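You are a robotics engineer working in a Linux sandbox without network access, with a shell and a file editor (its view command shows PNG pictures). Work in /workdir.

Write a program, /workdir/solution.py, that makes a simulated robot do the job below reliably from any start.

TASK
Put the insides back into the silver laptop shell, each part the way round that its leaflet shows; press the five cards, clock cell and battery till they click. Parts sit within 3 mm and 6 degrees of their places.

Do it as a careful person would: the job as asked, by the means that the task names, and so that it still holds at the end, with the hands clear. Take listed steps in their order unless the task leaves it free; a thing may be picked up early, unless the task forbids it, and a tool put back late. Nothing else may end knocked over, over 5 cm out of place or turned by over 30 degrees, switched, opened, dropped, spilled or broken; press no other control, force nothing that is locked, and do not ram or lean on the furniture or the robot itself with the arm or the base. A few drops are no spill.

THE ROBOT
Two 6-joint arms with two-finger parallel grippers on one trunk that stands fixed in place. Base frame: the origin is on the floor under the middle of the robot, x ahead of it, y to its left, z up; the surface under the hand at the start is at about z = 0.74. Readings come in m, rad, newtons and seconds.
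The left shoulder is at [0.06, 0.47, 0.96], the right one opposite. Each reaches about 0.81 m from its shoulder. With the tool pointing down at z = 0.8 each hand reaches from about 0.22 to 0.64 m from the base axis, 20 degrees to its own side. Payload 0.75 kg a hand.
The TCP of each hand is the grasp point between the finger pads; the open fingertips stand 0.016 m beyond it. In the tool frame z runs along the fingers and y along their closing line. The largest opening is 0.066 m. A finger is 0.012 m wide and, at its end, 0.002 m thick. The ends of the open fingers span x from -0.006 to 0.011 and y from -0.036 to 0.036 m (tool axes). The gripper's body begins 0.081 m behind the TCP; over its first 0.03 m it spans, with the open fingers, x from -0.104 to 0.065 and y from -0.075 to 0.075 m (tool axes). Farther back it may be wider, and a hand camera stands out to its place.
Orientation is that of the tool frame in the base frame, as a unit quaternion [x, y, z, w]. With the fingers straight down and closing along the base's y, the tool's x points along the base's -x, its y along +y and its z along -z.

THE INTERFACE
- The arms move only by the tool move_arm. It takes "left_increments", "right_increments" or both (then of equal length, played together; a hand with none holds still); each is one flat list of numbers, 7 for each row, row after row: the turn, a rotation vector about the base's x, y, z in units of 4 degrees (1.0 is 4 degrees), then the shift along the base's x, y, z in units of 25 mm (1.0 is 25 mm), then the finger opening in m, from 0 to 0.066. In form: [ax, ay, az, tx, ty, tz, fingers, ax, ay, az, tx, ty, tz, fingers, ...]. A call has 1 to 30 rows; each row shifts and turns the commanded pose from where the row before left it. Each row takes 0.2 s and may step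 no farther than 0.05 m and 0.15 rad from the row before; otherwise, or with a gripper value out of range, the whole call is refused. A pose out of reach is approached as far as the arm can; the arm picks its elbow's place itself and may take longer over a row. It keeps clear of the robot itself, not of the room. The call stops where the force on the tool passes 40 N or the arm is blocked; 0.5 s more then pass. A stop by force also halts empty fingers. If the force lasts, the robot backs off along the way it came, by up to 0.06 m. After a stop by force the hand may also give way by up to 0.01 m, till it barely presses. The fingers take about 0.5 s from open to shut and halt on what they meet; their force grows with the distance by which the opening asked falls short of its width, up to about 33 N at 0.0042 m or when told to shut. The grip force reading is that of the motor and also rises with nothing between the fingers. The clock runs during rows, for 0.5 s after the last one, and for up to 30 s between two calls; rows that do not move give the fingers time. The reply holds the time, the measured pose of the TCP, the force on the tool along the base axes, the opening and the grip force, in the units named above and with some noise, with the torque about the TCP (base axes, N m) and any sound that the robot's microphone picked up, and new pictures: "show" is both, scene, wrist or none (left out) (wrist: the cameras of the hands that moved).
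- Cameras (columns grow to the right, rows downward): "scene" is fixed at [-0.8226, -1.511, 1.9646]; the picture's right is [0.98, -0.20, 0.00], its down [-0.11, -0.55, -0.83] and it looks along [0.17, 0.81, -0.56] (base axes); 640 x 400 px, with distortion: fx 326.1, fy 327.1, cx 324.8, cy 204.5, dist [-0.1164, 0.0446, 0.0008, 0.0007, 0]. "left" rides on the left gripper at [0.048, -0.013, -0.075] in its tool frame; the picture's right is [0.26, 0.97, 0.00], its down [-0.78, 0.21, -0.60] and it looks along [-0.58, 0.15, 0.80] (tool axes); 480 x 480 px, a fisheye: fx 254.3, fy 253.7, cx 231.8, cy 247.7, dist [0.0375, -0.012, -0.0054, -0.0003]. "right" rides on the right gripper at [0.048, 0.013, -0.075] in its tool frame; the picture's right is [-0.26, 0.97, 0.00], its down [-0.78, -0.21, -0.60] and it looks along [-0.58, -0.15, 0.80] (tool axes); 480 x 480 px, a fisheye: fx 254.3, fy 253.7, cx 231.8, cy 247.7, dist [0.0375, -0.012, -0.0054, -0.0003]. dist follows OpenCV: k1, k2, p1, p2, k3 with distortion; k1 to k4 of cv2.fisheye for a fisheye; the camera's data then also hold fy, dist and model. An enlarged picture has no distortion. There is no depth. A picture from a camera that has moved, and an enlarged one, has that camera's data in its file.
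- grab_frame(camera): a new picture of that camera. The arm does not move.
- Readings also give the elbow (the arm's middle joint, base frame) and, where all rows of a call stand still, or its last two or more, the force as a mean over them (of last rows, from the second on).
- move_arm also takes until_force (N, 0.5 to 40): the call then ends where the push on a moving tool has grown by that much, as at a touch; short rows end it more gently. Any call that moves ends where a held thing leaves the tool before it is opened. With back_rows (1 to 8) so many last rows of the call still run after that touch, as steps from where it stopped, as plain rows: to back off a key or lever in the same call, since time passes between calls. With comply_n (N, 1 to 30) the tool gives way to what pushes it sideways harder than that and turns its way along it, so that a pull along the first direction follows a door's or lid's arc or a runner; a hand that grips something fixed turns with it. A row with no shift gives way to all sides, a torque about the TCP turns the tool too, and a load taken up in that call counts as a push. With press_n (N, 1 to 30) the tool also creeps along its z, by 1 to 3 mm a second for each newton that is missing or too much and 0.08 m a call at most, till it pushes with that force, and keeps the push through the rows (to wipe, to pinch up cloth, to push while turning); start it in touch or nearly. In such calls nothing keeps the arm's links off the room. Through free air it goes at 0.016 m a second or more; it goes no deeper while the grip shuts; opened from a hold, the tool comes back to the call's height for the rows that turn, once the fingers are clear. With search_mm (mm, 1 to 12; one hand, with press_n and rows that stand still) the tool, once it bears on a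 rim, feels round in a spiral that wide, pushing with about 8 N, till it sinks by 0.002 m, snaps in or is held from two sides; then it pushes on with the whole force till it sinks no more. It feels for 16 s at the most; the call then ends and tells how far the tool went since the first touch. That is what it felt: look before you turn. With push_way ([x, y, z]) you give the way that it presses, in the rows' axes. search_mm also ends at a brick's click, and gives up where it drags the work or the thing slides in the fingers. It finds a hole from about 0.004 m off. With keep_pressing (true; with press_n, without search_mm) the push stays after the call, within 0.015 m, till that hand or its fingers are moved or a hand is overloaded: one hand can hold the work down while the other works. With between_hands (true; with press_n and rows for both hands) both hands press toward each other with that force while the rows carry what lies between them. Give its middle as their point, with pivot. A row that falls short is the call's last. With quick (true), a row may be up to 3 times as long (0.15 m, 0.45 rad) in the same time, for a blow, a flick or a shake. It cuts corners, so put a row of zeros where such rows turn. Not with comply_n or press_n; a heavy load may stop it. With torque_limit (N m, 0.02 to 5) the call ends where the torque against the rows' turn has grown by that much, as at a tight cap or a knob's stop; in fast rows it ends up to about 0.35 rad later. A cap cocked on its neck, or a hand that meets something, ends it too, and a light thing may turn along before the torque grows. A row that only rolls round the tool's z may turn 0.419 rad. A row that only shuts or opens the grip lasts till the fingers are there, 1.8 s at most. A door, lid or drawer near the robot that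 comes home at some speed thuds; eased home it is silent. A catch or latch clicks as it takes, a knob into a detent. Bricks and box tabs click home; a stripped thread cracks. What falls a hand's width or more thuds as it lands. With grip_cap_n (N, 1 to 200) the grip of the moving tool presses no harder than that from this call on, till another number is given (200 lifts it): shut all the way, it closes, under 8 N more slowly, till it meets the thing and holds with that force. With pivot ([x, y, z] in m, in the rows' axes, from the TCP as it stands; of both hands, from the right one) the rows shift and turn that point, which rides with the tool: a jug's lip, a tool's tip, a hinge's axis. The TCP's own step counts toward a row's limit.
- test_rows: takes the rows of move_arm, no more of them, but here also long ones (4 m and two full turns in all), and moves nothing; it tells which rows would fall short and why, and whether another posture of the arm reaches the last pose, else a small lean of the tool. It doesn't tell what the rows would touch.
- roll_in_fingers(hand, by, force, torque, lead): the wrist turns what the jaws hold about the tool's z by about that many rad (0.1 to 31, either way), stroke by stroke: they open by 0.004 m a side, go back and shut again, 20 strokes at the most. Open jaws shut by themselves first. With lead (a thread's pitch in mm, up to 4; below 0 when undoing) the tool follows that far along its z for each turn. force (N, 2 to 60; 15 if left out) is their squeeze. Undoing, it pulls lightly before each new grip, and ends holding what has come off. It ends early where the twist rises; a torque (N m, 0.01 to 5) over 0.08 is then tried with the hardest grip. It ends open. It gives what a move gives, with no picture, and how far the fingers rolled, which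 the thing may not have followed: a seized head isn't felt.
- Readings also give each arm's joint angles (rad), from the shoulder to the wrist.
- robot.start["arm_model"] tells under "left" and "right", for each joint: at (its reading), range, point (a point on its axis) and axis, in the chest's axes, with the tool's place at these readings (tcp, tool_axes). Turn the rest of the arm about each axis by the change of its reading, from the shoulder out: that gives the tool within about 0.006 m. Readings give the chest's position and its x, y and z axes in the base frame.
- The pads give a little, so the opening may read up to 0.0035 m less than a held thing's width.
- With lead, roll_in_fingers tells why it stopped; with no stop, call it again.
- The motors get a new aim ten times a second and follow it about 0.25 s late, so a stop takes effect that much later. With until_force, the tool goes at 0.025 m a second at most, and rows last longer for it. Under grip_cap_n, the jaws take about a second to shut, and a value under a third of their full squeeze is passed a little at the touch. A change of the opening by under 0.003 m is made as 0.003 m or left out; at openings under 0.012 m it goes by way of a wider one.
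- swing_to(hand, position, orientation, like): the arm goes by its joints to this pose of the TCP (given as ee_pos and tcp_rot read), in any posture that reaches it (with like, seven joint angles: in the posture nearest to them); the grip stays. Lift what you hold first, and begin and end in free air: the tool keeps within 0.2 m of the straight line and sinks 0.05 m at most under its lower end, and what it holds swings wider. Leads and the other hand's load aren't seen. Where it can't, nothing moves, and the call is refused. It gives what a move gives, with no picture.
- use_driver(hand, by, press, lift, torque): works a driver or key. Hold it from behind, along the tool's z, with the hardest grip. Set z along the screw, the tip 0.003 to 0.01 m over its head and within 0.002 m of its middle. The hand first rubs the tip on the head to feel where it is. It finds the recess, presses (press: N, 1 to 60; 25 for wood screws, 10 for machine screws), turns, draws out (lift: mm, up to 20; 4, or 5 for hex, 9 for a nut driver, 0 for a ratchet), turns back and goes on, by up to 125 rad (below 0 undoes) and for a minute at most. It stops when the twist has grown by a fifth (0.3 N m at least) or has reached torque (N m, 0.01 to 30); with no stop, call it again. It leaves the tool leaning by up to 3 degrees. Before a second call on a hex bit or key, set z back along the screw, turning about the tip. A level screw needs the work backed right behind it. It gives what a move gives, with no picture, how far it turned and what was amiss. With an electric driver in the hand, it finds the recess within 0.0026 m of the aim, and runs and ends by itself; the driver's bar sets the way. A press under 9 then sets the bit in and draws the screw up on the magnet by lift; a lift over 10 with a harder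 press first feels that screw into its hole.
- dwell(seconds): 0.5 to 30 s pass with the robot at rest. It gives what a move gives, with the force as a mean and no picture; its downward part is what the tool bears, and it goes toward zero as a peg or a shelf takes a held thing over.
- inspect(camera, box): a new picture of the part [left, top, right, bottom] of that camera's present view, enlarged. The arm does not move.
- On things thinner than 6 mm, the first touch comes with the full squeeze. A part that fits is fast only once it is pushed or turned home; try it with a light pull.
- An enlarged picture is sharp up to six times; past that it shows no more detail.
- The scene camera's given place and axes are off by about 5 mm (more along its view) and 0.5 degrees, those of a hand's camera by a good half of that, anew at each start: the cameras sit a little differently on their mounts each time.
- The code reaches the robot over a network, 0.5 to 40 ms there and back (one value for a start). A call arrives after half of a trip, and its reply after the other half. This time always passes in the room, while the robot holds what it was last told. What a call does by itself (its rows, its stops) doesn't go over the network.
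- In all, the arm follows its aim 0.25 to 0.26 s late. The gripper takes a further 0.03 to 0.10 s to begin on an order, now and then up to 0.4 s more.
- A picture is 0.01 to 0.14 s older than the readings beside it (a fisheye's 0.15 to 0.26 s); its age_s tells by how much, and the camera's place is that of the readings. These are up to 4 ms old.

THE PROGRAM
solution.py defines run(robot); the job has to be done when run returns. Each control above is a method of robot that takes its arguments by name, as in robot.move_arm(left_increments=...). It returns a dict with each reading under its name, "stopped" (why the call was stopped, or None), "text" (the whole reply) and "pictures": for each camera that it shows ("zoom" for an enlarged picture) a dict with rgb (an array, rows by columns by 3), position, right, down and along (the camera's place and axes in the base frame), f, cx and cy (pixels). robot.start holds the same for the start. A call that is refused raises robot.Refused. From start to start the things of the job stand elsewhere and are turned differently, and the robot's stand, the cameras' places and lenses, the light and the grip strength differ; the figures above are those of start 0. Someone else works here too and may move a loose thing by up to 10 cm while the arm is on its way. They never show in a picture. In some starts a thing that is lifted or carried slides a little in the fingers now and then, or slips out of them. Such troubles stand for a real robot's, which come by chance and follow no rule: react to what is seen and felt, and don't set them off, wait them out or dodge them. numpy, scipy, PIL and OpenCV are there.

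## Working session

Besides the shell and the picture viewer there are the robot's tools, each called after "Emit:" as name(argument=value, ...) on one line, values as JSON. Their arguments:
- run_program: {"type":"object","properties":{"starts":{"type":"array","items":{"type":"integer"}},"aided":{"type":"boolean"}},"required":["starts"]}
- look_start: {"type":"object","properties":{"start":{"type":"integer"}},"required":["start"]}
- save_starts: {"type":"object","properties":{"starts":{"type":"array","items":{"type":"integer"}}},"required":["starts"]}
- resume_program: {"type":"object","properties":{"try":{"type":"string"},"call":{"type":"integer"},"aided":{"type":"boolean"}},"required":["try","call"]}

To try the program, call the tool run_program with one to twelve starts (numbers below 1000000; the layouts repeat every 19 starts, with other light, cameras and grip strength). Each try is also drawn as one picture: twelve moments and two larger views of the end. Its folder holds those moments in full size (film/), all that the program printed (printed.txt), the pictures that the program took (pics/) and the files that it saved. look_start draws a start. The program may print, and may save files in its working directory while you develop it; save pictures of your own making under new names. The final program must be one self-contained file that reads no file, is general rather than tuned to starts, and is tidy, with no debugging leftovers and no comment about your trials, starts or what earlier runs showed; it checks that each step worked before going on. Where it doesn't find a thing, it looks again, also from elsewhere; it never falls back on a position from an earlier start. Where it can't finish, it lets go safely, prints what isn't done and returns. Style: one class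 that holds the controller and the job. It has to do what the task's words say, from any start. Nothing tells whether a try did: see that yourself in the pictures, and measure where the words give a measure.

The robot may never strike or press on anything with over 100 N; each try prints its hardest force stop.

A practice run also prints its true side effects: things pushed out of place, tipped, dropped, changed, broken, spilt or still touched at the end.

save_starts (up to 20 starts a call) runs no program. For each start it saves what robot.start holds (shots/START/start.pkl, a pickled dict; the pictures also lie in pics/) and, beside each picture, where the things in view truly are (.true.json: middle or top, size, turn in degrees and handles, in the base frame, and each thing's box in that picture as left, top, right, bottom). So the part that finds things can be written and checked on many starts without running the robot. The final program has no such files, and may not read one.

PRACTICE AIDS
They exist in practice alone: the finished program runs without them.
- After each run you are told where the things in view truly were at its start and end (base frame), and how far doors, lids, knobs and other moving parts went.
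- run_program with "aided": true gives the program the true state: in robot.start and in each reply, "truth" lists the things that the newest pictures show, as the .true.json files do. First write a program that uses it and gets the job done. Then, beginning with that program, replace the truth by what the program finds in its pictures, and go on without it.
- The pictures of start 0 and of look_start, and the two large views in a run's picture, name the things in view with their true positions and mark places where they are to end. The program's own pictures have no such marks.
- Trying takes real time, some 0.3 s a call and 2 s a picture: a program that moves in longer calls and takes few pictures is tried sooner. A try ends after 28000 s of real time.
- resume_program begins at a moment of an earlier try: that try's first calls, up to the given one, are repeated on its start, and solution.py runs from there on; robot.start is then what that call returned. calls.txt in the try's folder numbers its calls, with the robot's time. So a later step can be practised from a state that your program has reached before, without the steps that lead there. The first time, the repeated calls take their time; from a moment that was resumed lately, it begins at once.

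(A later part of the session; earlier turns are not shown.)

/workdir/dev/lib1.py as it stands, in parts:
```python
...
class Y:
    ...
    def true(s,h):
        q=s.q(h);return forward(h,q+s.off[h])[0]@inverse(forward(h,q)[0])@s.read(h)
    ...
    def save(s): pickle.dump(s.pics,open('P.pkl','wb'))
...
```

View /tmp/a.png

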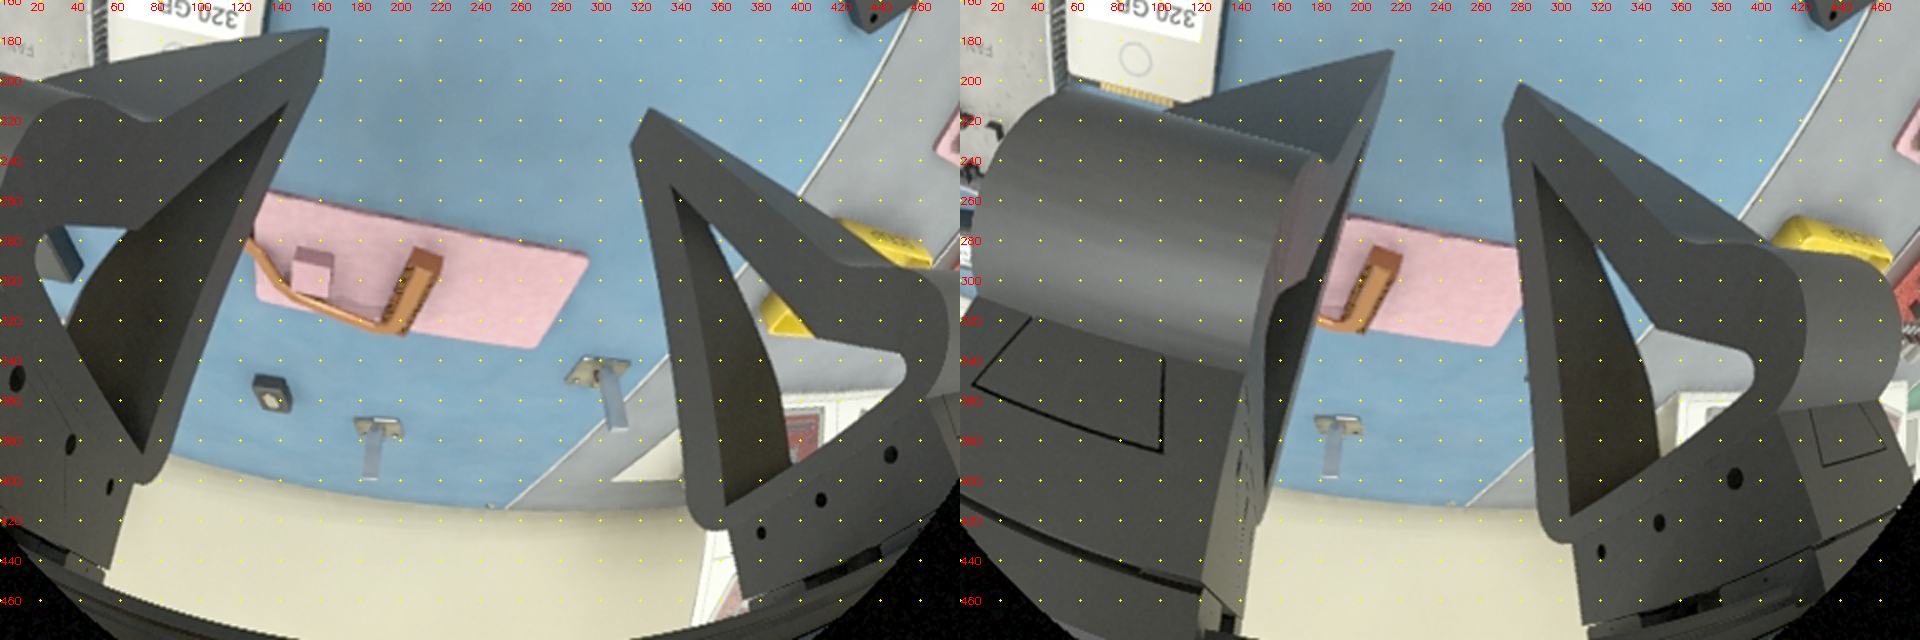

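```bash
cd /workdir; ls; ls src dev runs | head -120; cat src/a_geom.py; cat src/m_motion.py
```

```text
dev
pics
runs
shots
solution.py
src
start0
dev:
F.pkl
Fb.pkl
ba.py
dortho.py
dshow.py
e1.py
e2.py
e3.py
e4.py
e5.py
e6.py
e7.py
e8.py
e9.py
fingers.pkl
kerr.py
kin.py
lag.py
leaf.png
lib0.py
lib1.py
lib2.py
plot.py
sheet.py
shell_sw.pkl
show.py
stitch.py
sweep.py
t1.py
t10.py
t11.py
t12.py
t2.py
t3.py
t4.py
t5.py
t6.py
t7.py
t8.py
t9.py

runs:
002_start1
003_start0
004_start0
005_start0
006_start0
007_start0
008_start0
009_start1
009_start2
009_start3
010_start3
011_start3
012_start3
013_start3
014_start3
015_start3
016_start3
017_start3
018_start3
019_start3
020_start3
021_start1
021_start2
021_start3
022_start3
023_start3
024_start3
025_start3
026_start3
027_start3
028_start3
029_start3
030_start3

src:
a_geom.py
m_motion.py
import numpy as np
import cv2
from scipy.spatial.transform import Rotation

MM = 1e-3
DEG = np.pi / 180
UP = np.array([0., 0., 1.])


def turn(vector):
    return cv2.Rodrigues(np.asarray(vector, float))[0]


def turn_vector(matrix):
    return Rotation.from_matrix(matrix[:3, :3]).as_rotvec()


def pose(position=(0, 0, 0), rotation=None):
    matrix = np.eye(4)
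    matrix[:3, 3] = position
    if rotation is not None:
        matrix[:3, :3] = rotation
    return matrix


def flat(x, y, z, yaw=0.):
    return pose((x, y, z), turn(UP * yaw))


def inverse(matrix):
    return pose(-matrix[:3, 3] @ matrix[:3, :3], matrix[:3, :3].T)


def apply(matrix, points):
    return np.asarray(points) @ matrix[:3, :3].T + matrix[:3, 3]


def shifted(matrix, shift):
    return pose(matrix[:3, 3] + shift, matrix[:3, :3])


def nudged(matrix, step):
    """The pose moved by a shift and a turn about its own origin, both in the outer axes."""
    return pose(matrix[:3, 3] + step[:3], turn(step[3:]) @ matrix[:3, :3])


def difference(goal, start):
    return np.r_[goal[:3, 3] - start[:3, 3], turn_vector(goal[:3, :3] @ start[:3, :3].T)]


def yaw_of(matrix):
    return np.arctan2(matrix[1, 0] - matrix[0, 1], matrix[0, 0] + matrix[1, 1])


def wrap(angle):
    return (angle + np.pi) % (2 * np.pi) - np.pi


def norm(vector):
    return np.linalg.norm(vector, axis=-1)


def unit(vector):
    return vector / np.maximum(norm(vector), 1e-12)[..., None]


def tool_axes(heading, lean=0., roll=0.):
    """Tool rotation: fingers down, leaning toward `heading`, closing across it."""
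    return turn(UP * heading) @ turn([0, -lean, 0]) @ turn([roll, 0, 0]) @ np.diag([-1., 1., -1.])


# Arm geometry. Joint angles are those of the right arm; the left arm's are mirrored on reading.
HANDS = ('left', 'right')
SHOULDER = {'left': np.array([.06, .47, .96]), 'right': np.array([.06, -.47, .96])}
MIRROR = {'left': np.array([-1, 1, 1, -1, 1, -1]), 'right': np.ones(6)}
UPPER_ARM, CRANK, FOREARM, HAND = np.hypot(.3, .06), np.arctan2(.06, .3), .3, .1995
LOW = np.array([-3.054, -1.815, .035, -3.054, -1.833, -3.054])
HIGH = np.array([3.054, 1.222, 3.107, 3.054, 2.199, 3.054])
FLANGE = np.array([[0., 0, 1], [0, 1, 0], [-1, 0, 0]])


def forward(hand, q):
    """Tool pose and Jacobian at the joint angles q."""
    waist = turn([0, 0, q[0]])
    elbow = SHOULDER[hand] + UPPER_ARM * waist @ [np.sin(q[1] + CRANK), 0, np.cos(q[1] + CRANK)]
    forearm = waist @ turn([0, q[1] + q[2] - np.pi / 2, 0])
    wrist = elbow + FOREARM * forearm[:, 0]
    palm = forearm @ turn([q[3], 0, 0]) @ turn([0, q[4], 0])
    tcp = wrist + HAND * palm[:, 0]
    axes = np.array([UP, waist[:, 1], waist[:, 1], forearm[:, 0], palm[:, 1], palm[:, 0]])
    points = np.array([SHOULDER[hand], SHOULDER[hand], elbow, wrist, wrist, wrist])
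    jacobian = np.vstack([np.cross(axes, tcp - points).T, axes.T])
    return pose(tcp, palm @ turn([q[5], 0, 0]) @ FLANGE), jacobian


def backward(hand, tool, near=None):
    """Joint angles of a tool pose with the wrist bent down (or as at `near`); None beyond reach."""
    reach = tool[:3, 3] - HAND * tool[:3, 2] - SHOULDER[hand]
    radius, length = np.hypot(*reach[:2]), norm(reach)
    bend = (length ** 2 - UPPER_ARM ** 2 - FOREARM ** 2) / (2 * UPPER_ARM * FOREARM)
    if abs(bend) > 1:
        return None
    bend = np.arccos(bend)
    upper = np.arctan2(radius, reach[2]) - np.arctan2(FOREARM * np.sin(bend), UPPER_ARM + FOREARM * np.cos(bend))
    q = np.array([np.arctan2(reach[1], reach[0]), upper - CRANK, bend + CRANK, 0, 0, 0])
    rest = (turn([0, 0, q[0]]) @ turn([0, q[1] + q[2] - np.pi / 2, 0])).T @ tool[:3, :3] @ FLANGE.T
    q[3:] = np.arctan2(rest[1, 0], -rest[2, 0]), np.arccos(np.clip(rest[0, 0], -1, 1)), np.arctan2(rest[0, 1], rest[0, 2])
    if near is not None and abs(wrap(q[3] - near[3])) > np.pi / 2 and q[4] + near[4] < .8:
        q[3:] = wrap(q[3] + np.pi), -q[4], wrap(q[5] + np.pi)
    return q


def within_limits(q, margin=.02):
    return q is not None and np.all(q > LOW + margin) and np.all(q < HIGH - margin) and q[2] > CRANK + .25 and q[4] > .2


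STIFFNESS = np.array([43., 265, 227, 78, 37, 10.4])


def slack(hand, q):
    """Where the joints' aims lie from their angles: the sag, and half the width of the friction band."""
    tool, jacobian = forward(hand, q)
    lever = np.cross(tool[:3, 2], jacobian[3:].T)[:, 2]
    forearm = np.sin(q[1] + q[2])
    shoulder = 15 * np.sin(q[1] + CRANK) + 12 * forearm + 5 * lever[1]
    sag = -np.array([0, shoulder, 10 * forearm + 3 * lever[2], 0, 4 * lever[4], 0])
    return sag * 1e-3, np.array([3.8, 1.5 + .44 * abs(shoulder), 5, 1.5, 1, 4]) * 1e-3


WIDEST = .066
TIP = pose((0, 0, .016))


class Setback(Exception):
    """A step that did not work out."""


class LaptopAssembler:
    def __init__(self, robot):
        self.robot = robot
        self.reading = robot.start
        self.offsets = {hand: np.zeros(6) for hand in HANDS}
        self.opening = {hand: WIDEST for hand in HANDS}
        self.aim = {hand: self.joints(hand) + slack(hand, self.joints(hand))[0] for hand in HANDS}

    # Moving. All poses are those of the point between the fingertips.

    def joints(self, hand):
        rough = np.array(self.reading[hand + '_joint angles'])[[0, 1, 3, 4, 5, 6]] * MIRROR[hand]
        tool = pose(self.reading[hand + '_ee_pos'], Rotation.from_quat(self.reading[hand + '_tcp_rot']).as_matrix())
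        fine = backward(hand, tool, rough)
        return fine if fine is not None and np.abs(fine - rough).max() < .03 else rough

    def tip(self, hand):
        return forward(hand, self.joints(hand) + self.offsets[hand])[0] @ TIP

    def solve(self, hand, tip, near=None):
        q = backward(hand, tip @ inverse(TIP), near)
        return None if q is None else q - self.offsets[hand]

    def force(self, hand):
        return np.array(self.reading[hand + '_ft_force'])

    def line(self, hand, goals, pace):
        """Joint angles along straight lines through the goals, one set for each row."""
        start, path = self.tip(hand), [self.joints(hand)]
        for goal in goals:
            step = difference(goal, start)
            count = int(max(norm(step[:3]) / pace, norm(step[3:]) / min(.11, 10 * pace))) + 1
            for share in np.arange(1, count + 1) / count:
                path.append(self.solve(hand, nudged(start, step * share), path[-1]))
                if path[-1] is None:
                    raise Setback('out of reach')
            start = goal
        return path[1:]

    def play(self, hand, path, push=None, opening=None, wait=0, free=True, **options):
        """Follows joint angles, aiming ahead by the joints' sag and friction and by the force to push with."""
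        if opening is not None:
            self.opening[hand] = float(np.clip(opening, 0, WIDEST))
        start = before = self.joints(hand)
        sense, aims = np.zeros(6), []
        for q, force in zip(path, np.broadcast_to(np.zeros(3) if push is None else push, (len(path), 3))):
            sense = np.clip(sense + (q - before) / .0007, -1, 1)
            sag, band = slack(hand, q)
            aims.append(q + sag + band * sense + force @ forward(hand, q)[1][:3] / STIFFNESS)
            before = q
        stopped = self.send(hand, aims + [aims[-1] if aims else self.aim[hand]] * wait, options)
        q = self.joints(hand)
        sag, band = slack(hand, q)
        if free and not stopped:
            slid = (q - start) * sense > .0015
            lead = self.aim[hand] - q - sag
            self.aim[hand] = self.aim[hand] + .7 * (np.where(slid, band * sense, np.clip(lead, -band, band)) - lead)
        return stopped

    def send(self, hand, aims, options):
        rows, before = [], forward(hand, self.aim[hand])[0]
        for aim in aims:
            after = forward(hand, aim)[0]
            step = difference(after, before)
            count = int(max(norm(step[:3]) / .048, norm(step[3:]) / .145)) + 1
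            rows += [[*step[3:] / count / (4 * DEG), *step[:3] / count / .025, self.opening[hand]]] * count
            before = after
        for first in range(0, len(rows), 30):
            increments = [float(value) for row in rows[first:first + 30] for value in row]
            self.reading = self.robot.move_arm(**{hand + '_increments': increments}, **options)
            if self.reading['stopped']:
                self.aim[hand] = self.joints(hand)
                return self.reading['stopped']
        self.aim[hand] = aims[-1]

    def move(self, hand, *goals, pace=.02, **options):
        return self.play(hand, self.line(hand, goals, pace), **options)

    def settle(self, hand, goal, within=.5 * MM, tries=4, **options):
        for _ in range(tries):
            self.move(hand, goal, pace=.004, **options)
            miss = difference(goal, self.tip(hand))
            if max(norm(miss[:3]), norm(miss[3:]) * .05) < within:
                break

    def swing(self, hand, goal, **options):
        """Goes to a pose along a straight line, with the wrist turning the way that its joints allow."""
        start, first = self.tip(hand), self.joints(hand)
        last = self.solve(hand, goal)
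        if last is None:
            raise Setback('out of reach')
        count = int(max(norm(goal[:3, 3] - start[:3, 3]) / .035, np.abs(last - first).max() / .12)) + 1
        path = []
        for share in np.arange(1, count + 1) / count:
            q = first + share * (last - first)
            between = forward(hand, q + self.offsets[hand])[0] @ TIP
            straight = self.solve(hand, pose(start[:3, 3] + share * (goal[:3, 3] - start[:3, 3]), between[:3, :3]), q)
            path.append(straight if straight is not None and within_limits(straight) else q)
        return self.play(hand, path, **options)
```

```bash
cd /workdir; cat dev/lib2.py; cat dev/t12.py; cat dev/dortho.py; cat dev/dshow.py; cat dev/ba.py | head -120
```

```text
import pickle
np.set_printoptions(precision=1,suppress=True,linewidth=200)
PICS=[]
def start3(robot):
    a=LaptopAssembler(robot)
    a.offsets={'left':np.radians([-0.46,0.37,-0.52,1.56,2.6,0.59])*MIRROR['left'],'right':np.radians([0.72,-0.28,-0.23,-2.5,0.48,2.15])}
    a.opening={h:robot.start[h+'_finger_gap'] for h in HANDS}
    return a
def see(a,h,n,tag=''):
    r=a.robot.grab_frame(camera=h);PICS.append((tag,r['pictures'][h]));pickle.dump(PICS,open('P.pkl','wb'));t=[t for t in r['truth'] if n in t['name']]
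    if not t: t=[t for t in a.robot.grab_frame(camera='scene')['truth'] if n in t['name']]
    t=t[0];print(tag,'tip',a.tip(h)[:3,3]*1e3,'F',a.force(h),n,t['centre'],t['yaw'],t['tilt']);return flat(*t['centre'][:2],.74,t['yaw']*DEG)
def stand(a,h,n,F,L,t,gap,pre=4,hc=.004):
    u=F[:3,0];R=tool_axes(yaw_of(F),12*DEG);corner=R@[-.006,0,0]
    def at(p): return pose(p-corner,R)
    P=apply(F,[-L/2-.008,0,hc])
    a.move(h,at(P+UP*.06),opening=gap,pace=.04);a.settle(h,at(P+UP*.015),.0015);a.settle(h,at(P),.0008)
    G=at(P+u*.018)
    for k in range(5):
        b=a.tip(h)[:3,3];a.move(h,G,pace=.003,push=u*pre,free=False);d=(a.tip(h)[:3,3]-b)@u
        G=shifted(G,u*((a.tip(h)[:3,3]-G[:3,3])@u+.002));print('adv',d*1e3)
        if d<.0012: break
    P=a.tip(h)[:3,3]+corner;hc=P[2]-.74;see(a,h,n,'contact')
    for a0,a1 in((0,8),(8,20),(20,45),(45,70),(70,90)):
        A=np.radians(np.linspace(a0,a1,(a1-a0)//2+1)[1:])
        path=[a.solve(h,at(P+u*(L-L*np.cos(f)-(t-hc)*np.sin(f))+UP*(L*np.sin(f)+hc*np.cos(f)-hc))) for f in A]
        push=[pre*(u*np.cos(f)-UP*np.sin(f))+.6*(u*np.sin(f)+UP*np.cos(f)) for f in A]
        a.play(h,path,push=np.array(push),free=False);see(a,h,n,'arc%d'%a1)
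    a.move(h,shifted(a.tip(h),UP*.03),pace=.004);return see(a,h,n,'off')
def stand2(a,h,n,F,L,t,pre=3,hc=.002,roll=12,follow=0,side=1):
    u=F[:3,0];v=F[:3,1]
    def at(p,f=0):
        R=turn(v*(follow*min(f,50*DEG)-roll*DEG))@tool_axes(yaw_of(F)+side*np.pi/2);return pose(p+R[:,1]*np.sign(R[:,1]@u)*.033,R)
    def cp(): T=a.tip(h);return T[:3,3]-T[:3,1]*np.sign(T[:3,1]@u)*.033
    P=apply(F,[-L/2-.008,0,hc])
    a.move(h,at(P+UP*.06),opening=.066,pace=.04);a.settle(h,at(P+UP*.015),.0015);a.settle(h,at(P),.0008)
    for k in range(8):
        b=cp();G=P+u*((b-P)@u+.003);a.move(h,at(G),pace=.003,push=u*pre*.5,free=False);d=(cp()-b)@u;print('adv %.1f'%(d*1e3),end=' ')
        if d<.0012: break
    P=cp();hc=P[2]-.74;see(a,h,n,'contact');print(P*1e3)
    for a0,a1 in((0,10),(10,20),(20,28),(28,36),(36,46),(46,58),(58,70),(70,80),(80,90)):
        A=np.radians(np.linspace(a0,a1,(a1-a0)//2+1)[1:])
        path=[a.solve(h,at(P+u*(L-L*np.cos(f)-(t-hc)*np.sin(f))+UP*(L*np.sin(f)+hc*np.cos(f)-hc),f)) for f in A]
        push=[pre/max(np.cos(f),.5)*(u*np.cos(f)-UP*np.sin(f))+.6*(u*np.sin(f)+UP*np.cos(f)) for f in A]
        a.play(h,path,push=np.array(push),free=False);see(a,h,n,'arc%d'%a1)
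    a.move(h,shifted(a.tip(h),UP*.03),pace=.004);return see(a,h,n,'off')
def camE(robot,h):
    s=robot.start;p=s['pictures'][h]
    return inverse(pose(s[h+'_ee_pos'],Rotation.from_quat(s[h+'_tcp_rot']).as_matrix())@TIP)@pose(p['position'],np.array([p['right'],p['down'],p['along']]).T)
def fish(p,c):
    r=np.hypot(c[0],c[1]);th=np.arctan2(r,c[2]);k=p['dist'];td=th*(1+k[0]*th**2+k[1]*th**4+k[2]*th**6+k[3]*th**8)
    return np.array([p['cx']+p['f']*td*c[0]/r,p['cy']+p['fy']*td*c[1]/r])
def run(robot):
    a=start3(robot);T={};D=[]
    def note(L):
        for t in L: T.setdefault((t['name'],round(t['centre'][1],2)),t)
    for n,x,y,yaw,sz in(('memory card',.536,-.333,88,.068),('storage',.533,-.398,-92,.05),('radio',.448,-.265,-92,.04),('modem',.446,-.33,88,.036),('cell',.443,-.395,0,.03),('pad',.49,-.365,-92,.25)):
        T[n]=dict(name=n,centre=[x,y,.754],yaw=yaw,size=[sz],foot_top_z=[.753,.756])
    jobs=[]
    for t in T.values():
        F=flat(*t['centre'],t['yaw']*DEG);sz=max(t['size'])
        if 'shell' in t['name']: jobs+=[(t,apply(F,[x,y,-.003]),.13) for x in(-.14,-.045,.045,.14) for y in(-.08,0,.08)]
        elif 'main' in t['name']: jobs+=[(t,apply(F,[x,y,-.003]),.11) for x in(-.035,.035) for y in(-.055,0,.055)]
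        else: jobs.append((t,F[:3,3],sz*1.35+.012))
    for h in HANDS:
        E=camE(robot,h);o=HANDS[h=='left'];a.swing(o,pose([.3,.45*(1 if o=='left' else -1),.93],tool_axes(0)))
        for t,P,size in sorted([j for j in jobs if (j[1][1]>0)==(h=='left')],key=lambda j:j[1][1]):
            az=np.arctan2(*(P-SHOULDER[h])[1::-1]);n=0
            for hd,ln in((0,-15),(0,0),(70,22),(-70,22),(0,30),(35,25),(-35,25),(0,15),(20,40),(-20,40),(0,45)):
                R=tool_axes(az+hd*DEG,ln*DEG);d=R@[-np.sin(.2),0,np.cos(.2)];dist=max(.12,size*1.1)
                while 1:
                    G=pose(P-d*dist-R@E[:3,3],R);dist+=.005
                    if G[2,3]>(.81 if h=='left' and G[0,3]>.5 else .787): break
                if not within_limits(a.solve(h,G)) or G[0,3]<.22 or (G@[0,0,-.1,1])[0]<.2 or n>=4: continue
                if a.swing(h,G,wait=1): print('stop',t['name'])
                C=a.tip(h)@E;c=apply(inverse(C),P);uv=fish(robot.start['pictures'][h],c);w=max(80,size/norm(c)*254)/2;uv=np.clip(uv,w,480-w)
                p=robot.inspect(camera=h,box=[int(uv[0]-w),int(uv[1]-w),int(uv[0]+w),int(uv[1]+w)])['pictures']['zoom'];n+=1
                Tr=forward(h,a.joints(h))[0]@TIP;Cz=a.tip(h)@inverse(Tr)@pose(p['position'],np.array([p['right'],p['down'],p['along']]).T)
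                D.append(dict(t=t,h=h,p=p,C=Cz,tip=a.tip(h),q=a.joints(h),P=P))
            if n<4: print(t['name'],n)
    pickle.dump(D,open('D.pkl','wb'))
    for t in T.values(): print(t['name'],t['size'],t['foot_top_z'],t['yaw'])
import sys,pickle;sys.path.insert(0,'dev')
from sweep import *
from sheet import sheet
exec(open('src/a_geom.py').read())
D=sum([pickle.load(open('runs/%s/D.pkl'%r,'rb')) for r in('028_start3','030_start3')],[])
def top(i,z,half,step,n=500,c=(0,0)):
    d=D[i];t=d['t'];F=flat(*t['centre'][:2],t['foot_top_z'][0],t['yaw']*DEG)
    xs=np.linspace(-half,half,n)*1e-3;im=ortho(d['p'],d['C'],xs+c[0]*1e-3,xs[::-1]+c[1]*1e-3,z*1e-3,F)[0]
    return grid(im,xs+c[0]*1e-3,xs[::-1]+c[1]*1e-3,step)
if __name__=='__main__':
    A=[eval(a) for a in sys.argv[3:]]
    sheet([top(*a[:4],int(sys.argv[2]),*a[4:]) for a in A],cols=int(sys.argv[1]),size=int(sys.argv[2]))
import sys,pickle;sys.path.insert(0,'dev')
from sheet import *
D=sum([pickle.load(open('runs/%s/D.pkl'%r,'rb')) for r in('028_start3','030_start3')],[])
I=[i for i,d in enumerate(D) if any(n in d['t']['name'] for n in sys.argv[3:])]
sheet([np.rot90(D[i]['p']['rgb'],2).copy() for i in I],cols=int(sys.argv[1]),size=int(sys.argv[2]),labels=I)
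import sys;sys.path.insert(0,'dev')
from kin import *
import cv2, scipy.sparse as sp, scipy.sparse.linalg as spl
def pj(p,c):
    if p.get('model')=='fisheye':
        r=np.hypot(c[...,0],c[...,1])+1e-12;th=np.arctan2(r,c[...,2]);k=p['dist']
        td=th*(1+k[0]*th**2+k[1]*th**4+k[2]*th**6+k[3]*th**8)
        return np.stack([p['cx']+p['f']*td*c[...,0]/r,p['cy']+p['fy']*td*c[...,1]/r],-1)
    z=np.maximum(c[...,2],1e-4)
    return np.stack([p['cx']+p['f']*c[...,0]/z,p['cy']+p['f']*c[...,1]/z],-1)
def w2c(C,X): return (X-C[:3,3])@C[:3,:3]
def ortho(p,C,xs,ys,z,F=np.eye(4),interp=cv2.INTER_CUBIC):
    X=np.stack(np.broadcast_arrays(xs[None,:],ys[:,None],z),-1)@F[:3,:3].T+F[:3,3]
    c=w2c(C,X);uv=pj(p,c).astype(np.float32)
    h,w=p['rgb'].shape[:2]
    ok=(uv[...,0]>1)&(uv[...,0]<w-2)&(uv[...,1]>1)&(uv[...,1]<h-2)&(c[...,2]>0.01)
    return cv2.remap(p['rgb'],uv[...,0],uv[...,1],interp),ok,X,c
def tracks(views,z=0.744,res=.0003,rad=.03):
    sift=cv2.SIFT_create(contrastThreshold=0.008,edgeThreshold=6,nfeatures=2500);Fs=[]
    for p in views:
        C=camT(p);fe=p.get('model')=='fisheye'
        if fe: d=np.array([0,-.45,1.])
        else: d=np.array([(240-p['cx'])/p['f'],(240-p['cy'])/p['f'],1])
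        d=C[:3,:3]@d;c=C[:3,3]+d*(z-C[2,3])/d[2];n=400
        xs=c[0]+np.arange(-n,n)*res;ys=c[1]-np.arange(-n,n)*res
        im,ok,X,cc=ortho(p,C,xs,ys,z)
        g=cv2.cvtColor(im,cv2.COLOR_RGB2GRAY);g=np.clip(g*(110/np.median(g[ok])),0,255).astype(np.uint8)
        if fe: ok&=cc[...,1]<-0.08*cc[...,2]
        ok=cv2.erode(ok.astype(np.uint8),np.ones((9,9)))
        kp=sift.detect(g,ok);kp=list({(round(k.pt[0],1),round(k.pt[1],1)):k for k in kp if k.size<14}.values())
        for k in kp:k.angle=0
        kp,de=sift.compute(g,kp)
        xy=np.array([k.pt for k in kp])-0.25;W=np.c_[xs[0]+xy[:,0]*res,ys[0]-xy[:,1]*res,np.full(len(xy),z)]
        Fs.append((W,pj(p,w2c(C,W)),de))
    par={}
    def find(a):
        while par.setdefault(a,a)!=a: a=par[a]
        return a
    for i in range(len(views)):
        for j in range(i):
            Wi,_,di=Fs[i];Wj,_,dj=Fs[j]
            if np.linalg.norm(Wi.mean(0)-Wj.mean(0))>.16: continue
            D=(di**2).sum(1)[:,None]+(dj**2).sum(1)-2*di@dj.T
            D[((Wi[:,None,0]-Wj[:,0])**2+(Wi[:,None,1]-Wj[:,1])**2)>rad**2]=1e9
            o=np.argpartition(D,1,axis=1)[:,:2];a=np.arange(len(D));g=(D[a,o[:,0]]<.6*D[a,o[:,1]])&(D.argmin(0)[o[:,0]]==a)&(D[a,o[:,0]]<9e4)
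            if g.sum()<12: continue
            a=a[g];b=o[g,0]
            _,m=cv2.findHomography(Wi[a,:2]*1e3,Wj[b,:2]*1e3,cv2.RANSAC,1.0)
            if m is None or m.sum()<12: continue
            for u,v in zip(a[m[:,0]>0],b[m[:,0]>0]): par[find((i,u))]=find((j,v))
    T={}
    for k in list(par): T.setdefault(find(k),[]).append(k)
    T=[t for t in T.values() if len({a for a,b in t})==len(t)]
    obs=np.array([(a,n,*Fs[a][1][b]) for n,t in enumerate(T) for a,b in t])
    X=np.array([np.mean([Fs[a][0][b] for a,b in t],0) for t in T])
    return obs,X
def bundle(views,obs,X,iters=25):
    C0=[camT(p) for p in views];Cs=[c.copy() for c in C0];n=len(views);X=X.copy();vi=obs[:,0].astype(int);pi=obs[:,1].astype(int)
    for it in range(iters):
        r=np.zeros((len(obs),2));Jp=np.zeros((len(obs),2,3));Jc=np.zeros((len(obs),2,6))
        for i,p in enumerate(views):
            m=vi==i;P=X[pi[m]];u=pj(p,w2c(Cs[i],P));r[m]=obs[m,2:]-u
            D=np.stack([(pj(p,w2c(Cs[i],P+e*1e-6))-u)*1e6 for e in np.eye(3)],-1);Jp[m]=D
            Jc[m]=np.concatenate([-D,-np.cross((P-Cs[i][:3,3])[:,None],D)],-1)
        s=max(.6,20*.6**it);e=np.linalg.norm(r,axis=1);w=1/np.sqrt(1+(e/s)**2)/.4
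        N=len(obs);rows=np.arange(2*N).reshape(N,2,1)
        A=sp.coo_matrix(((np.concatenate([Jc,Jp],-1)*w[:,None,None]).ravel(),(np.broadcast_to(rows,(N,2,9)).ravel(),np.broadcast_to(np.c_[vi[:,None]*6+np.arange(6),n*6+pi[:,None]*3+np.arange(3)][:,None],(N,2,9)).ravel()))).tocsr()
        pw=np.r_[np.tile([1/.008]*3+[1/.06]*3,n),np.tile([1e-3,1e-3,1/.02],len(X))]**2
        pr=np.r_[np.concatenate([np.r_[a[:3,3]-b[:3,3],Rot.from_matrix(a[:3,:3]@b[:3,:3].T).as_rotvec()] for a,b in zip(C0,Cs)]),(np.c_[X[:,:2]*0,np.median(X[:,2])-X[:,2]]).ravel()]
        H=(A.T@A+sp.diags(pw+1e-3)).tocsc();g=A.T@(r*w[:,None]).ravel()+pw*pr
        k=n*6;V=H[k:,k:].tobsr((3,3));Vi=sp.bsr_matrix((np.linalg.inv(V.data),V.indices,V.indptr),shape=V.shape).tocsr();Wm=H[:k,k:].tocsr()
        dc=np.linalg.solve((H[:k,:k]-Wm@Vi@Wm.T).toarray(),g[:k]-Wm@(Vi@g[k:]));dx=Vi@(g[k:]-Wm.T@dc)
        X+=dx.reshape(-1,3)
        for i in range(n): Cs[i][:3,3]+=dc[6*i:6*i+3];Cs[i][:3,:3]=Rot.from_rotvec(dc[6*i+3:6*i+6]).as_matrix()@Cs[i][:3,:3]
    print('median err',np.median(e),'obs',np.bincount(vi[e<1],minlength=n))
    return Cs,X,e
if __name__=='__main__':
    am,tr,out=pickle.load(open(sys.argv[1],'rb'))
    views=[o[2] for o in out]
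    obs,X=tracks(views);print(len(X),len(obs))
    Cs,X,e=bundle(views,obs,X)
    pickle.dump((Cs,X,obs,e),open(sys.argv[1].replace('P.pkl','BA.pkl'),'wb'))
```

View /workdir/start0/pics/000_scene.png

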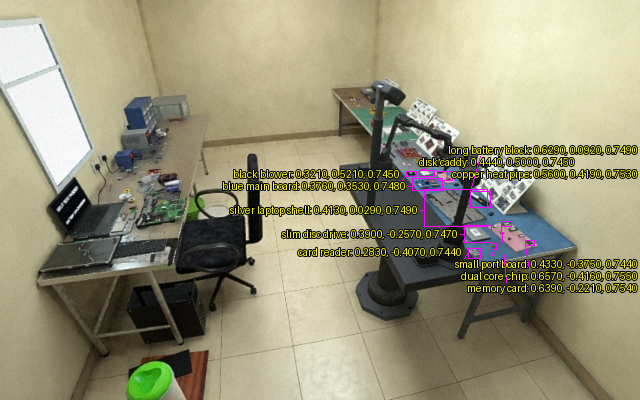

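```bash
cd /workdir; cat dev/sheet.py dev/sweep.py; python3 -c "
import json
d=json.load(open('shots/3/pics/000_scene.true.json'))
print(d.keys())
for t in d['things']: print(t)
"; python3 -c "
from PIL import Image
im=Image.open('dev/leaf.png');print(im.size)"
```

```text
import cv2,numpy as np,pickle,sys
def sheet(ims,out='/tmp/a.png',cols=3,size=480,labels=None):
    t=[]
    for i,im in enumerate(ims):
        s=size/max(im.shape[:2]); im=cv2.resize(im,None,fx=s,fy=s,interpolation=cv2.INTER_AREA if s<1 else cv2.INTER_CUBIC)
        if im.ndim==2: im=np.dstack([im]*3)
        c=np.zeros((size,size,3),np.uint8);c[:im.shape[0],:im.shape[1]]=im[:size,:size]
        if labels: cv2.putText(c,str(labels[i]),(3,14),0,.5,(255,0,255),1)
        t.append(c)
    while len(t)%cols: t.append(t[0]*0)
    cv2.imwrite(out,np.vstack([np.hstack(t[i:i+cols]) for i in range(0,len(t),cols)])[...,::-1])
if __name__=='__main__':
    P=pickle.load(open(sys.argv[1],'rb'))
    ks=sys.argv[3:]
    sheet([np.rot90(P[k]['rgb'],2).copy() for k in ks],sys.argv[2],labels=ks)
import sys;sys.path.insert(0,'dev')
from ba import *
def sweep(views,Cs,F,xs,ys,zs,win=5,use=None):
    keep=[]
    for p,C in zip(views,Cs):
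        im,ok,_,c=ortho(p,C,xs[::8],ys[::8],0.,F)
        if ok.mean()>.02: keep.append((p,C))
    best=np.full((len(ys),len(xs)),1e9,np.float32);H=np.zeros_like(best);I=np.zeros(best.shape+(3,),np.float32)
    gains=[1]*len(keep)
    def stack(z):
        S=[]
        for (p,C),g in zip(keep,gains):
            im,ok,_,c=ortho(p,C,xs,ys,z,F,cv2.INTER_LINEAR);ok&=c[...,1]<-0.14*c[...,2]
            S.append(np.where(ok[...,None],im.astype(np.float32)*g,np.nan))
        return np.array(S,np.float32)
    import warnings;warnings.simplefilter('ignore')
    for k in range(2):
        S=stack(0.);M=np.nanmedian(S[:,::3,::3],0);gains=[g*np.nan_to_num(np.nanmedian(M/(s[::3,::3]+.5),(0,1)),nan=1) for g,s in zip(gains,S)]
    for z in zs:
        S=stack(z);M=np.nanmean(S,0);D=np.minimum(np.abs(S-M).mean(-1),35);n=np.isfinite(D).sum(0)
        cost=cv2.blur(np.nan_to_num(np.nansum(D,0)/np.maximum(n-1,.01)+(n<2)*99,nan=99).astype(np.float32),(win,win))+(z!=0)*.7
        m=cost<best;best[m]=cost[m];H[m]=z;I[m]=np.nan_to_num(M[m])
    return np.clip(I,0,255).astype(np.uint8),H
def grid(im,xs,ys,step=10):
    im=np.ascontiguousarray(im);o=im.copy()
    for v in range(int(np.ceil(xs[0]*1e3/step))*step,int(xs[-1]*1e3)+1,step):
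        u=int(round((v*1e-3-xs[0])/(xs[1]-xs[0])));cv2.line(o,(u,0),(u,len(ys)),(255,255,0));cv2.putText(im,str(v),(u-10,10),0,.35,(255,0,255));cv2.putText(o,str(v),(u-10,10),0,.35,(255,0,255))
    for v in range(int(np.ceil(ys[-1]*1e3/step))*step,int(ys[0]*1e3)+1,step):
        u=int(round((v*1e-3-ys[0])/(ys[1]-ys[0])));cv2.line(o,(0,u),(len(xs),u),(255,255,0));cv2.putText(im,str(v),(0,u+4),0,.35,(255,0,255));cv2.putText(o,str(v),(0,u+4),0,.35,(255,0,255))
    return cv2.addWeighted(im,.8,o,.2,0)
def mosaic(views,Cs,F,xs,ys,z,fish=False):
    S=np.zeros((len(ys),len(xs),3));Wt=np.zeros((len(ys),len(xs)))+1e-30
    for p,C in zip(views,Cs):
        if (p.get('model')=='fisheye')!=fish: continue
        if not ortho(p,C,xs[::8],ys[::8],z,F)[1].any(): continue
        im,ok,X,c=ortho(p,C,xs,ys,z,F);ok&=c[...,1]<-0.14*c[...,2]
        d=C[:3,3]-X;w=ok*(d@F[:3,2]/np.linalg.norm(d,axis=-1))**60
        S+=im*w[...,None];Wt+=w
    return np.clip(S/Wt[...,None],0,255).astype(np.uint8)
dict_keys(['time_s', 'things'])
{'name': 'silver laptop shell', 'centre': [0.363, 0.001, 0.749], 'size': [0.37, 0.245, 0.019], 'yaw': -93.0, 'tilt': 0, 'foot_top_z': [0.74, 0.759], 'box': [408, 198, 462, 227]}
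{'name': 'blue main board', 'centre': [0.299, 0.289, 0.748], 'size': [0.145, 0.183, 0.016], 'yaw': -90.0, 'tilt': 0, 'foot_top_z': [0.74, 0.756], 'box': [399, 192, 429, 199]}
{'name': 'black blower', 'centre': [0.259, 0.488, 0.745], 'size': [0.06, 0.06, 0.01], 'yaw': -36.0, 'tilt': 0, 'foot_top_z': [0.74, 0.75], 'box': [398, 184, 409, 189]}
{'name': 'disk caddy', 'centre': [0.384, 0.432, 0.745], 'size': [0.07, 0.1, 0.01], 'yaw': -99.0, 'tilt': 0, 'foot_top_z': [0.74, 0.749], 'box': [415, 187, 431, 192]}
{'name': 'slim disc drive', 'centre': [0.294, -0.334, 0.747], 'size': [0.129, 0.128, 0.014], 'yaw': -104.0, 'tilt': 0, 'foot_top_z': [0.74, 0.753], 'box': [416, 227, 445, 244]}
{'name': 'card reader', 'centre': [0.273, -0.478, 0.744], 'size': [0.06, 0.042, 0.008], 'yaw': 129.0, 'tilt': 0, 'foot_top_z': [0.74, 0.748], 'box': [424, 245, 441, 255]}
{'name': 'small port board', 'centre': [0.638, -0.456, 0.744], 'size': [0.026, 0.042, 0.008], 'yaw': 59.0, 'tilt': 0, 'foot_top_z': [0.74, 0.748], 'box': [510, 249, 521, 255]}
{'name': 'yellow charging jack', 'centre': [0.307, -0.228, 0.747], 'size': [0.012, 0.016, 0.015], 'yaw': -102.0, 'tilt': 0, 'foot_top_z': [0.74, 0.755]}
{'name': 'small speaker', 'centre': [0.654, 0.263, 0.746], 'size': [0.024, 0.038, 0.012], 'yaw': 102.0, 'tilt': 0, 'foot_top_z': [0.74, 0.752]}
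{'name': 'left lid hinge', 'centre': [0.563, 0.481, 0.766], 'size': [0.034, 0.038, 0.052], 'yaw': 0.0, 'tilt': 0, 'foot_top_z': [0.74, 0.792]}
{'name': 'small speaker', 'centre': [0.535, -0.172, 0.746], 'size': [0.024, 0.038, 0.012], 'yaw': -170.0, 'tilt': 0, 'foot_top_z': [0.74, 0.752], 'box': [468, 222, 476, 227]}
{'name': 'right lid hinge', 'centre': [0.688, 0.348, 0.766], 'size': [0.034, 0.038, 0.052], 'yaw': -163.0, 'tilt': 0, 'foot_top_z': [0.74, 0.792], 'box': [467, 188, 475, 197]}
{'name': 'copper heat pipe', 'centre': [0.489, 0.28, 0.746], 'size': [0.136, 0.066, 0.016], 'yaw': -97.0, 'tilt': 7, 'foot_top_z': [0.729, 0.763], 'box': [438, 191, 450, 201]}
{'name': 'dual core chip', 'centre': [0.531, -0.464, 0.755], 'size': [0.035, 0.035, 0.004], 'yaw': -2.0, 'tilt': 0, 'foot_top_z': [0.753, 0.757], 'box': [486, 246, 497, 252]}
{'name': 'long battery block', 'centre': [0.558, 0.025, 0.749], 'size': [0.204, 0.044, 0.018], 'yaw': -79.0, 'tilt': 0, 'foot_top_z': [0.74, 0.758], 'box': [454, 204, 478, 220]}
{'name': 'memory card', 'centre': [0.538, -0.268, 0.754], 'size': [0.03, 0.068, 0.003], 'yaw': -92.0, 'tilt': 0, 'foot_top_z': [0.753, 0.756], 'box': [472, 229, 487, 233]}
(3600, 2600)
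```

```bash
cd /workdir; python3 dev/dshow.py 6 300 shell; cp /tmp/a.png /tmp/shell_views.png; python3 - <<'E'
import pickle
D=sum([pickle.load(open('runs/%s/D.pkl'%r,'rb')) for r in('028_start3','030_start3')],[])
print([ (i,d['t']['name'][:8]) for i,d in enumerate(D) if i%4==0])
print(D[4]['t'])
from PIL import Image
Image.open('dev/leaf.png').resize((1440,1040),Image.LANCZOS).save('/tmp/leaf.png')
E
```

```text
[(0, 'long bat'), (4, 'silver l'), (8, 'silver l'), (12, 'silver l'), (16, 'silver l'), (20, 'silver l'), (24, 'silver l'), (28, 'blue mai'), (32, 'blue mai'), (36, 'blue mai'), (40, 'small sp'), (44, 'copper h'), (48, 'blue mai'), (52, 'blue mai'), (56, 'blue mai'), (60, 'right li'), (64, 'disk cad'), (68, 'left lid'), (72, 'black bl'), (76, 'card rea'), (80, 'dual cor'), (84, 'small po'), (88, 'slim dis'), (92, 'memory c'), (96, 'yellow c'), (100, 'small sp'), (104, 'silver l'), (108, 'silver l'), (112, 'silver l'), (116, 'silver l'), (120, 'silver l'), (124, 'silver l'), (128, 'storage'), (132, 'cell'), (136, 'pad'), (140, 'memory c'), (144, 'modem'), (148, 'radio')]
{'name': 'silver laptop shell', 'centre': [0.363, 0.001, 0.749], 'size': [0.37, 0.245, 0.019], 'yaw': -93.0, 'tilt': 0, 'foot_top_z': [0.74, 0.759]}
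```

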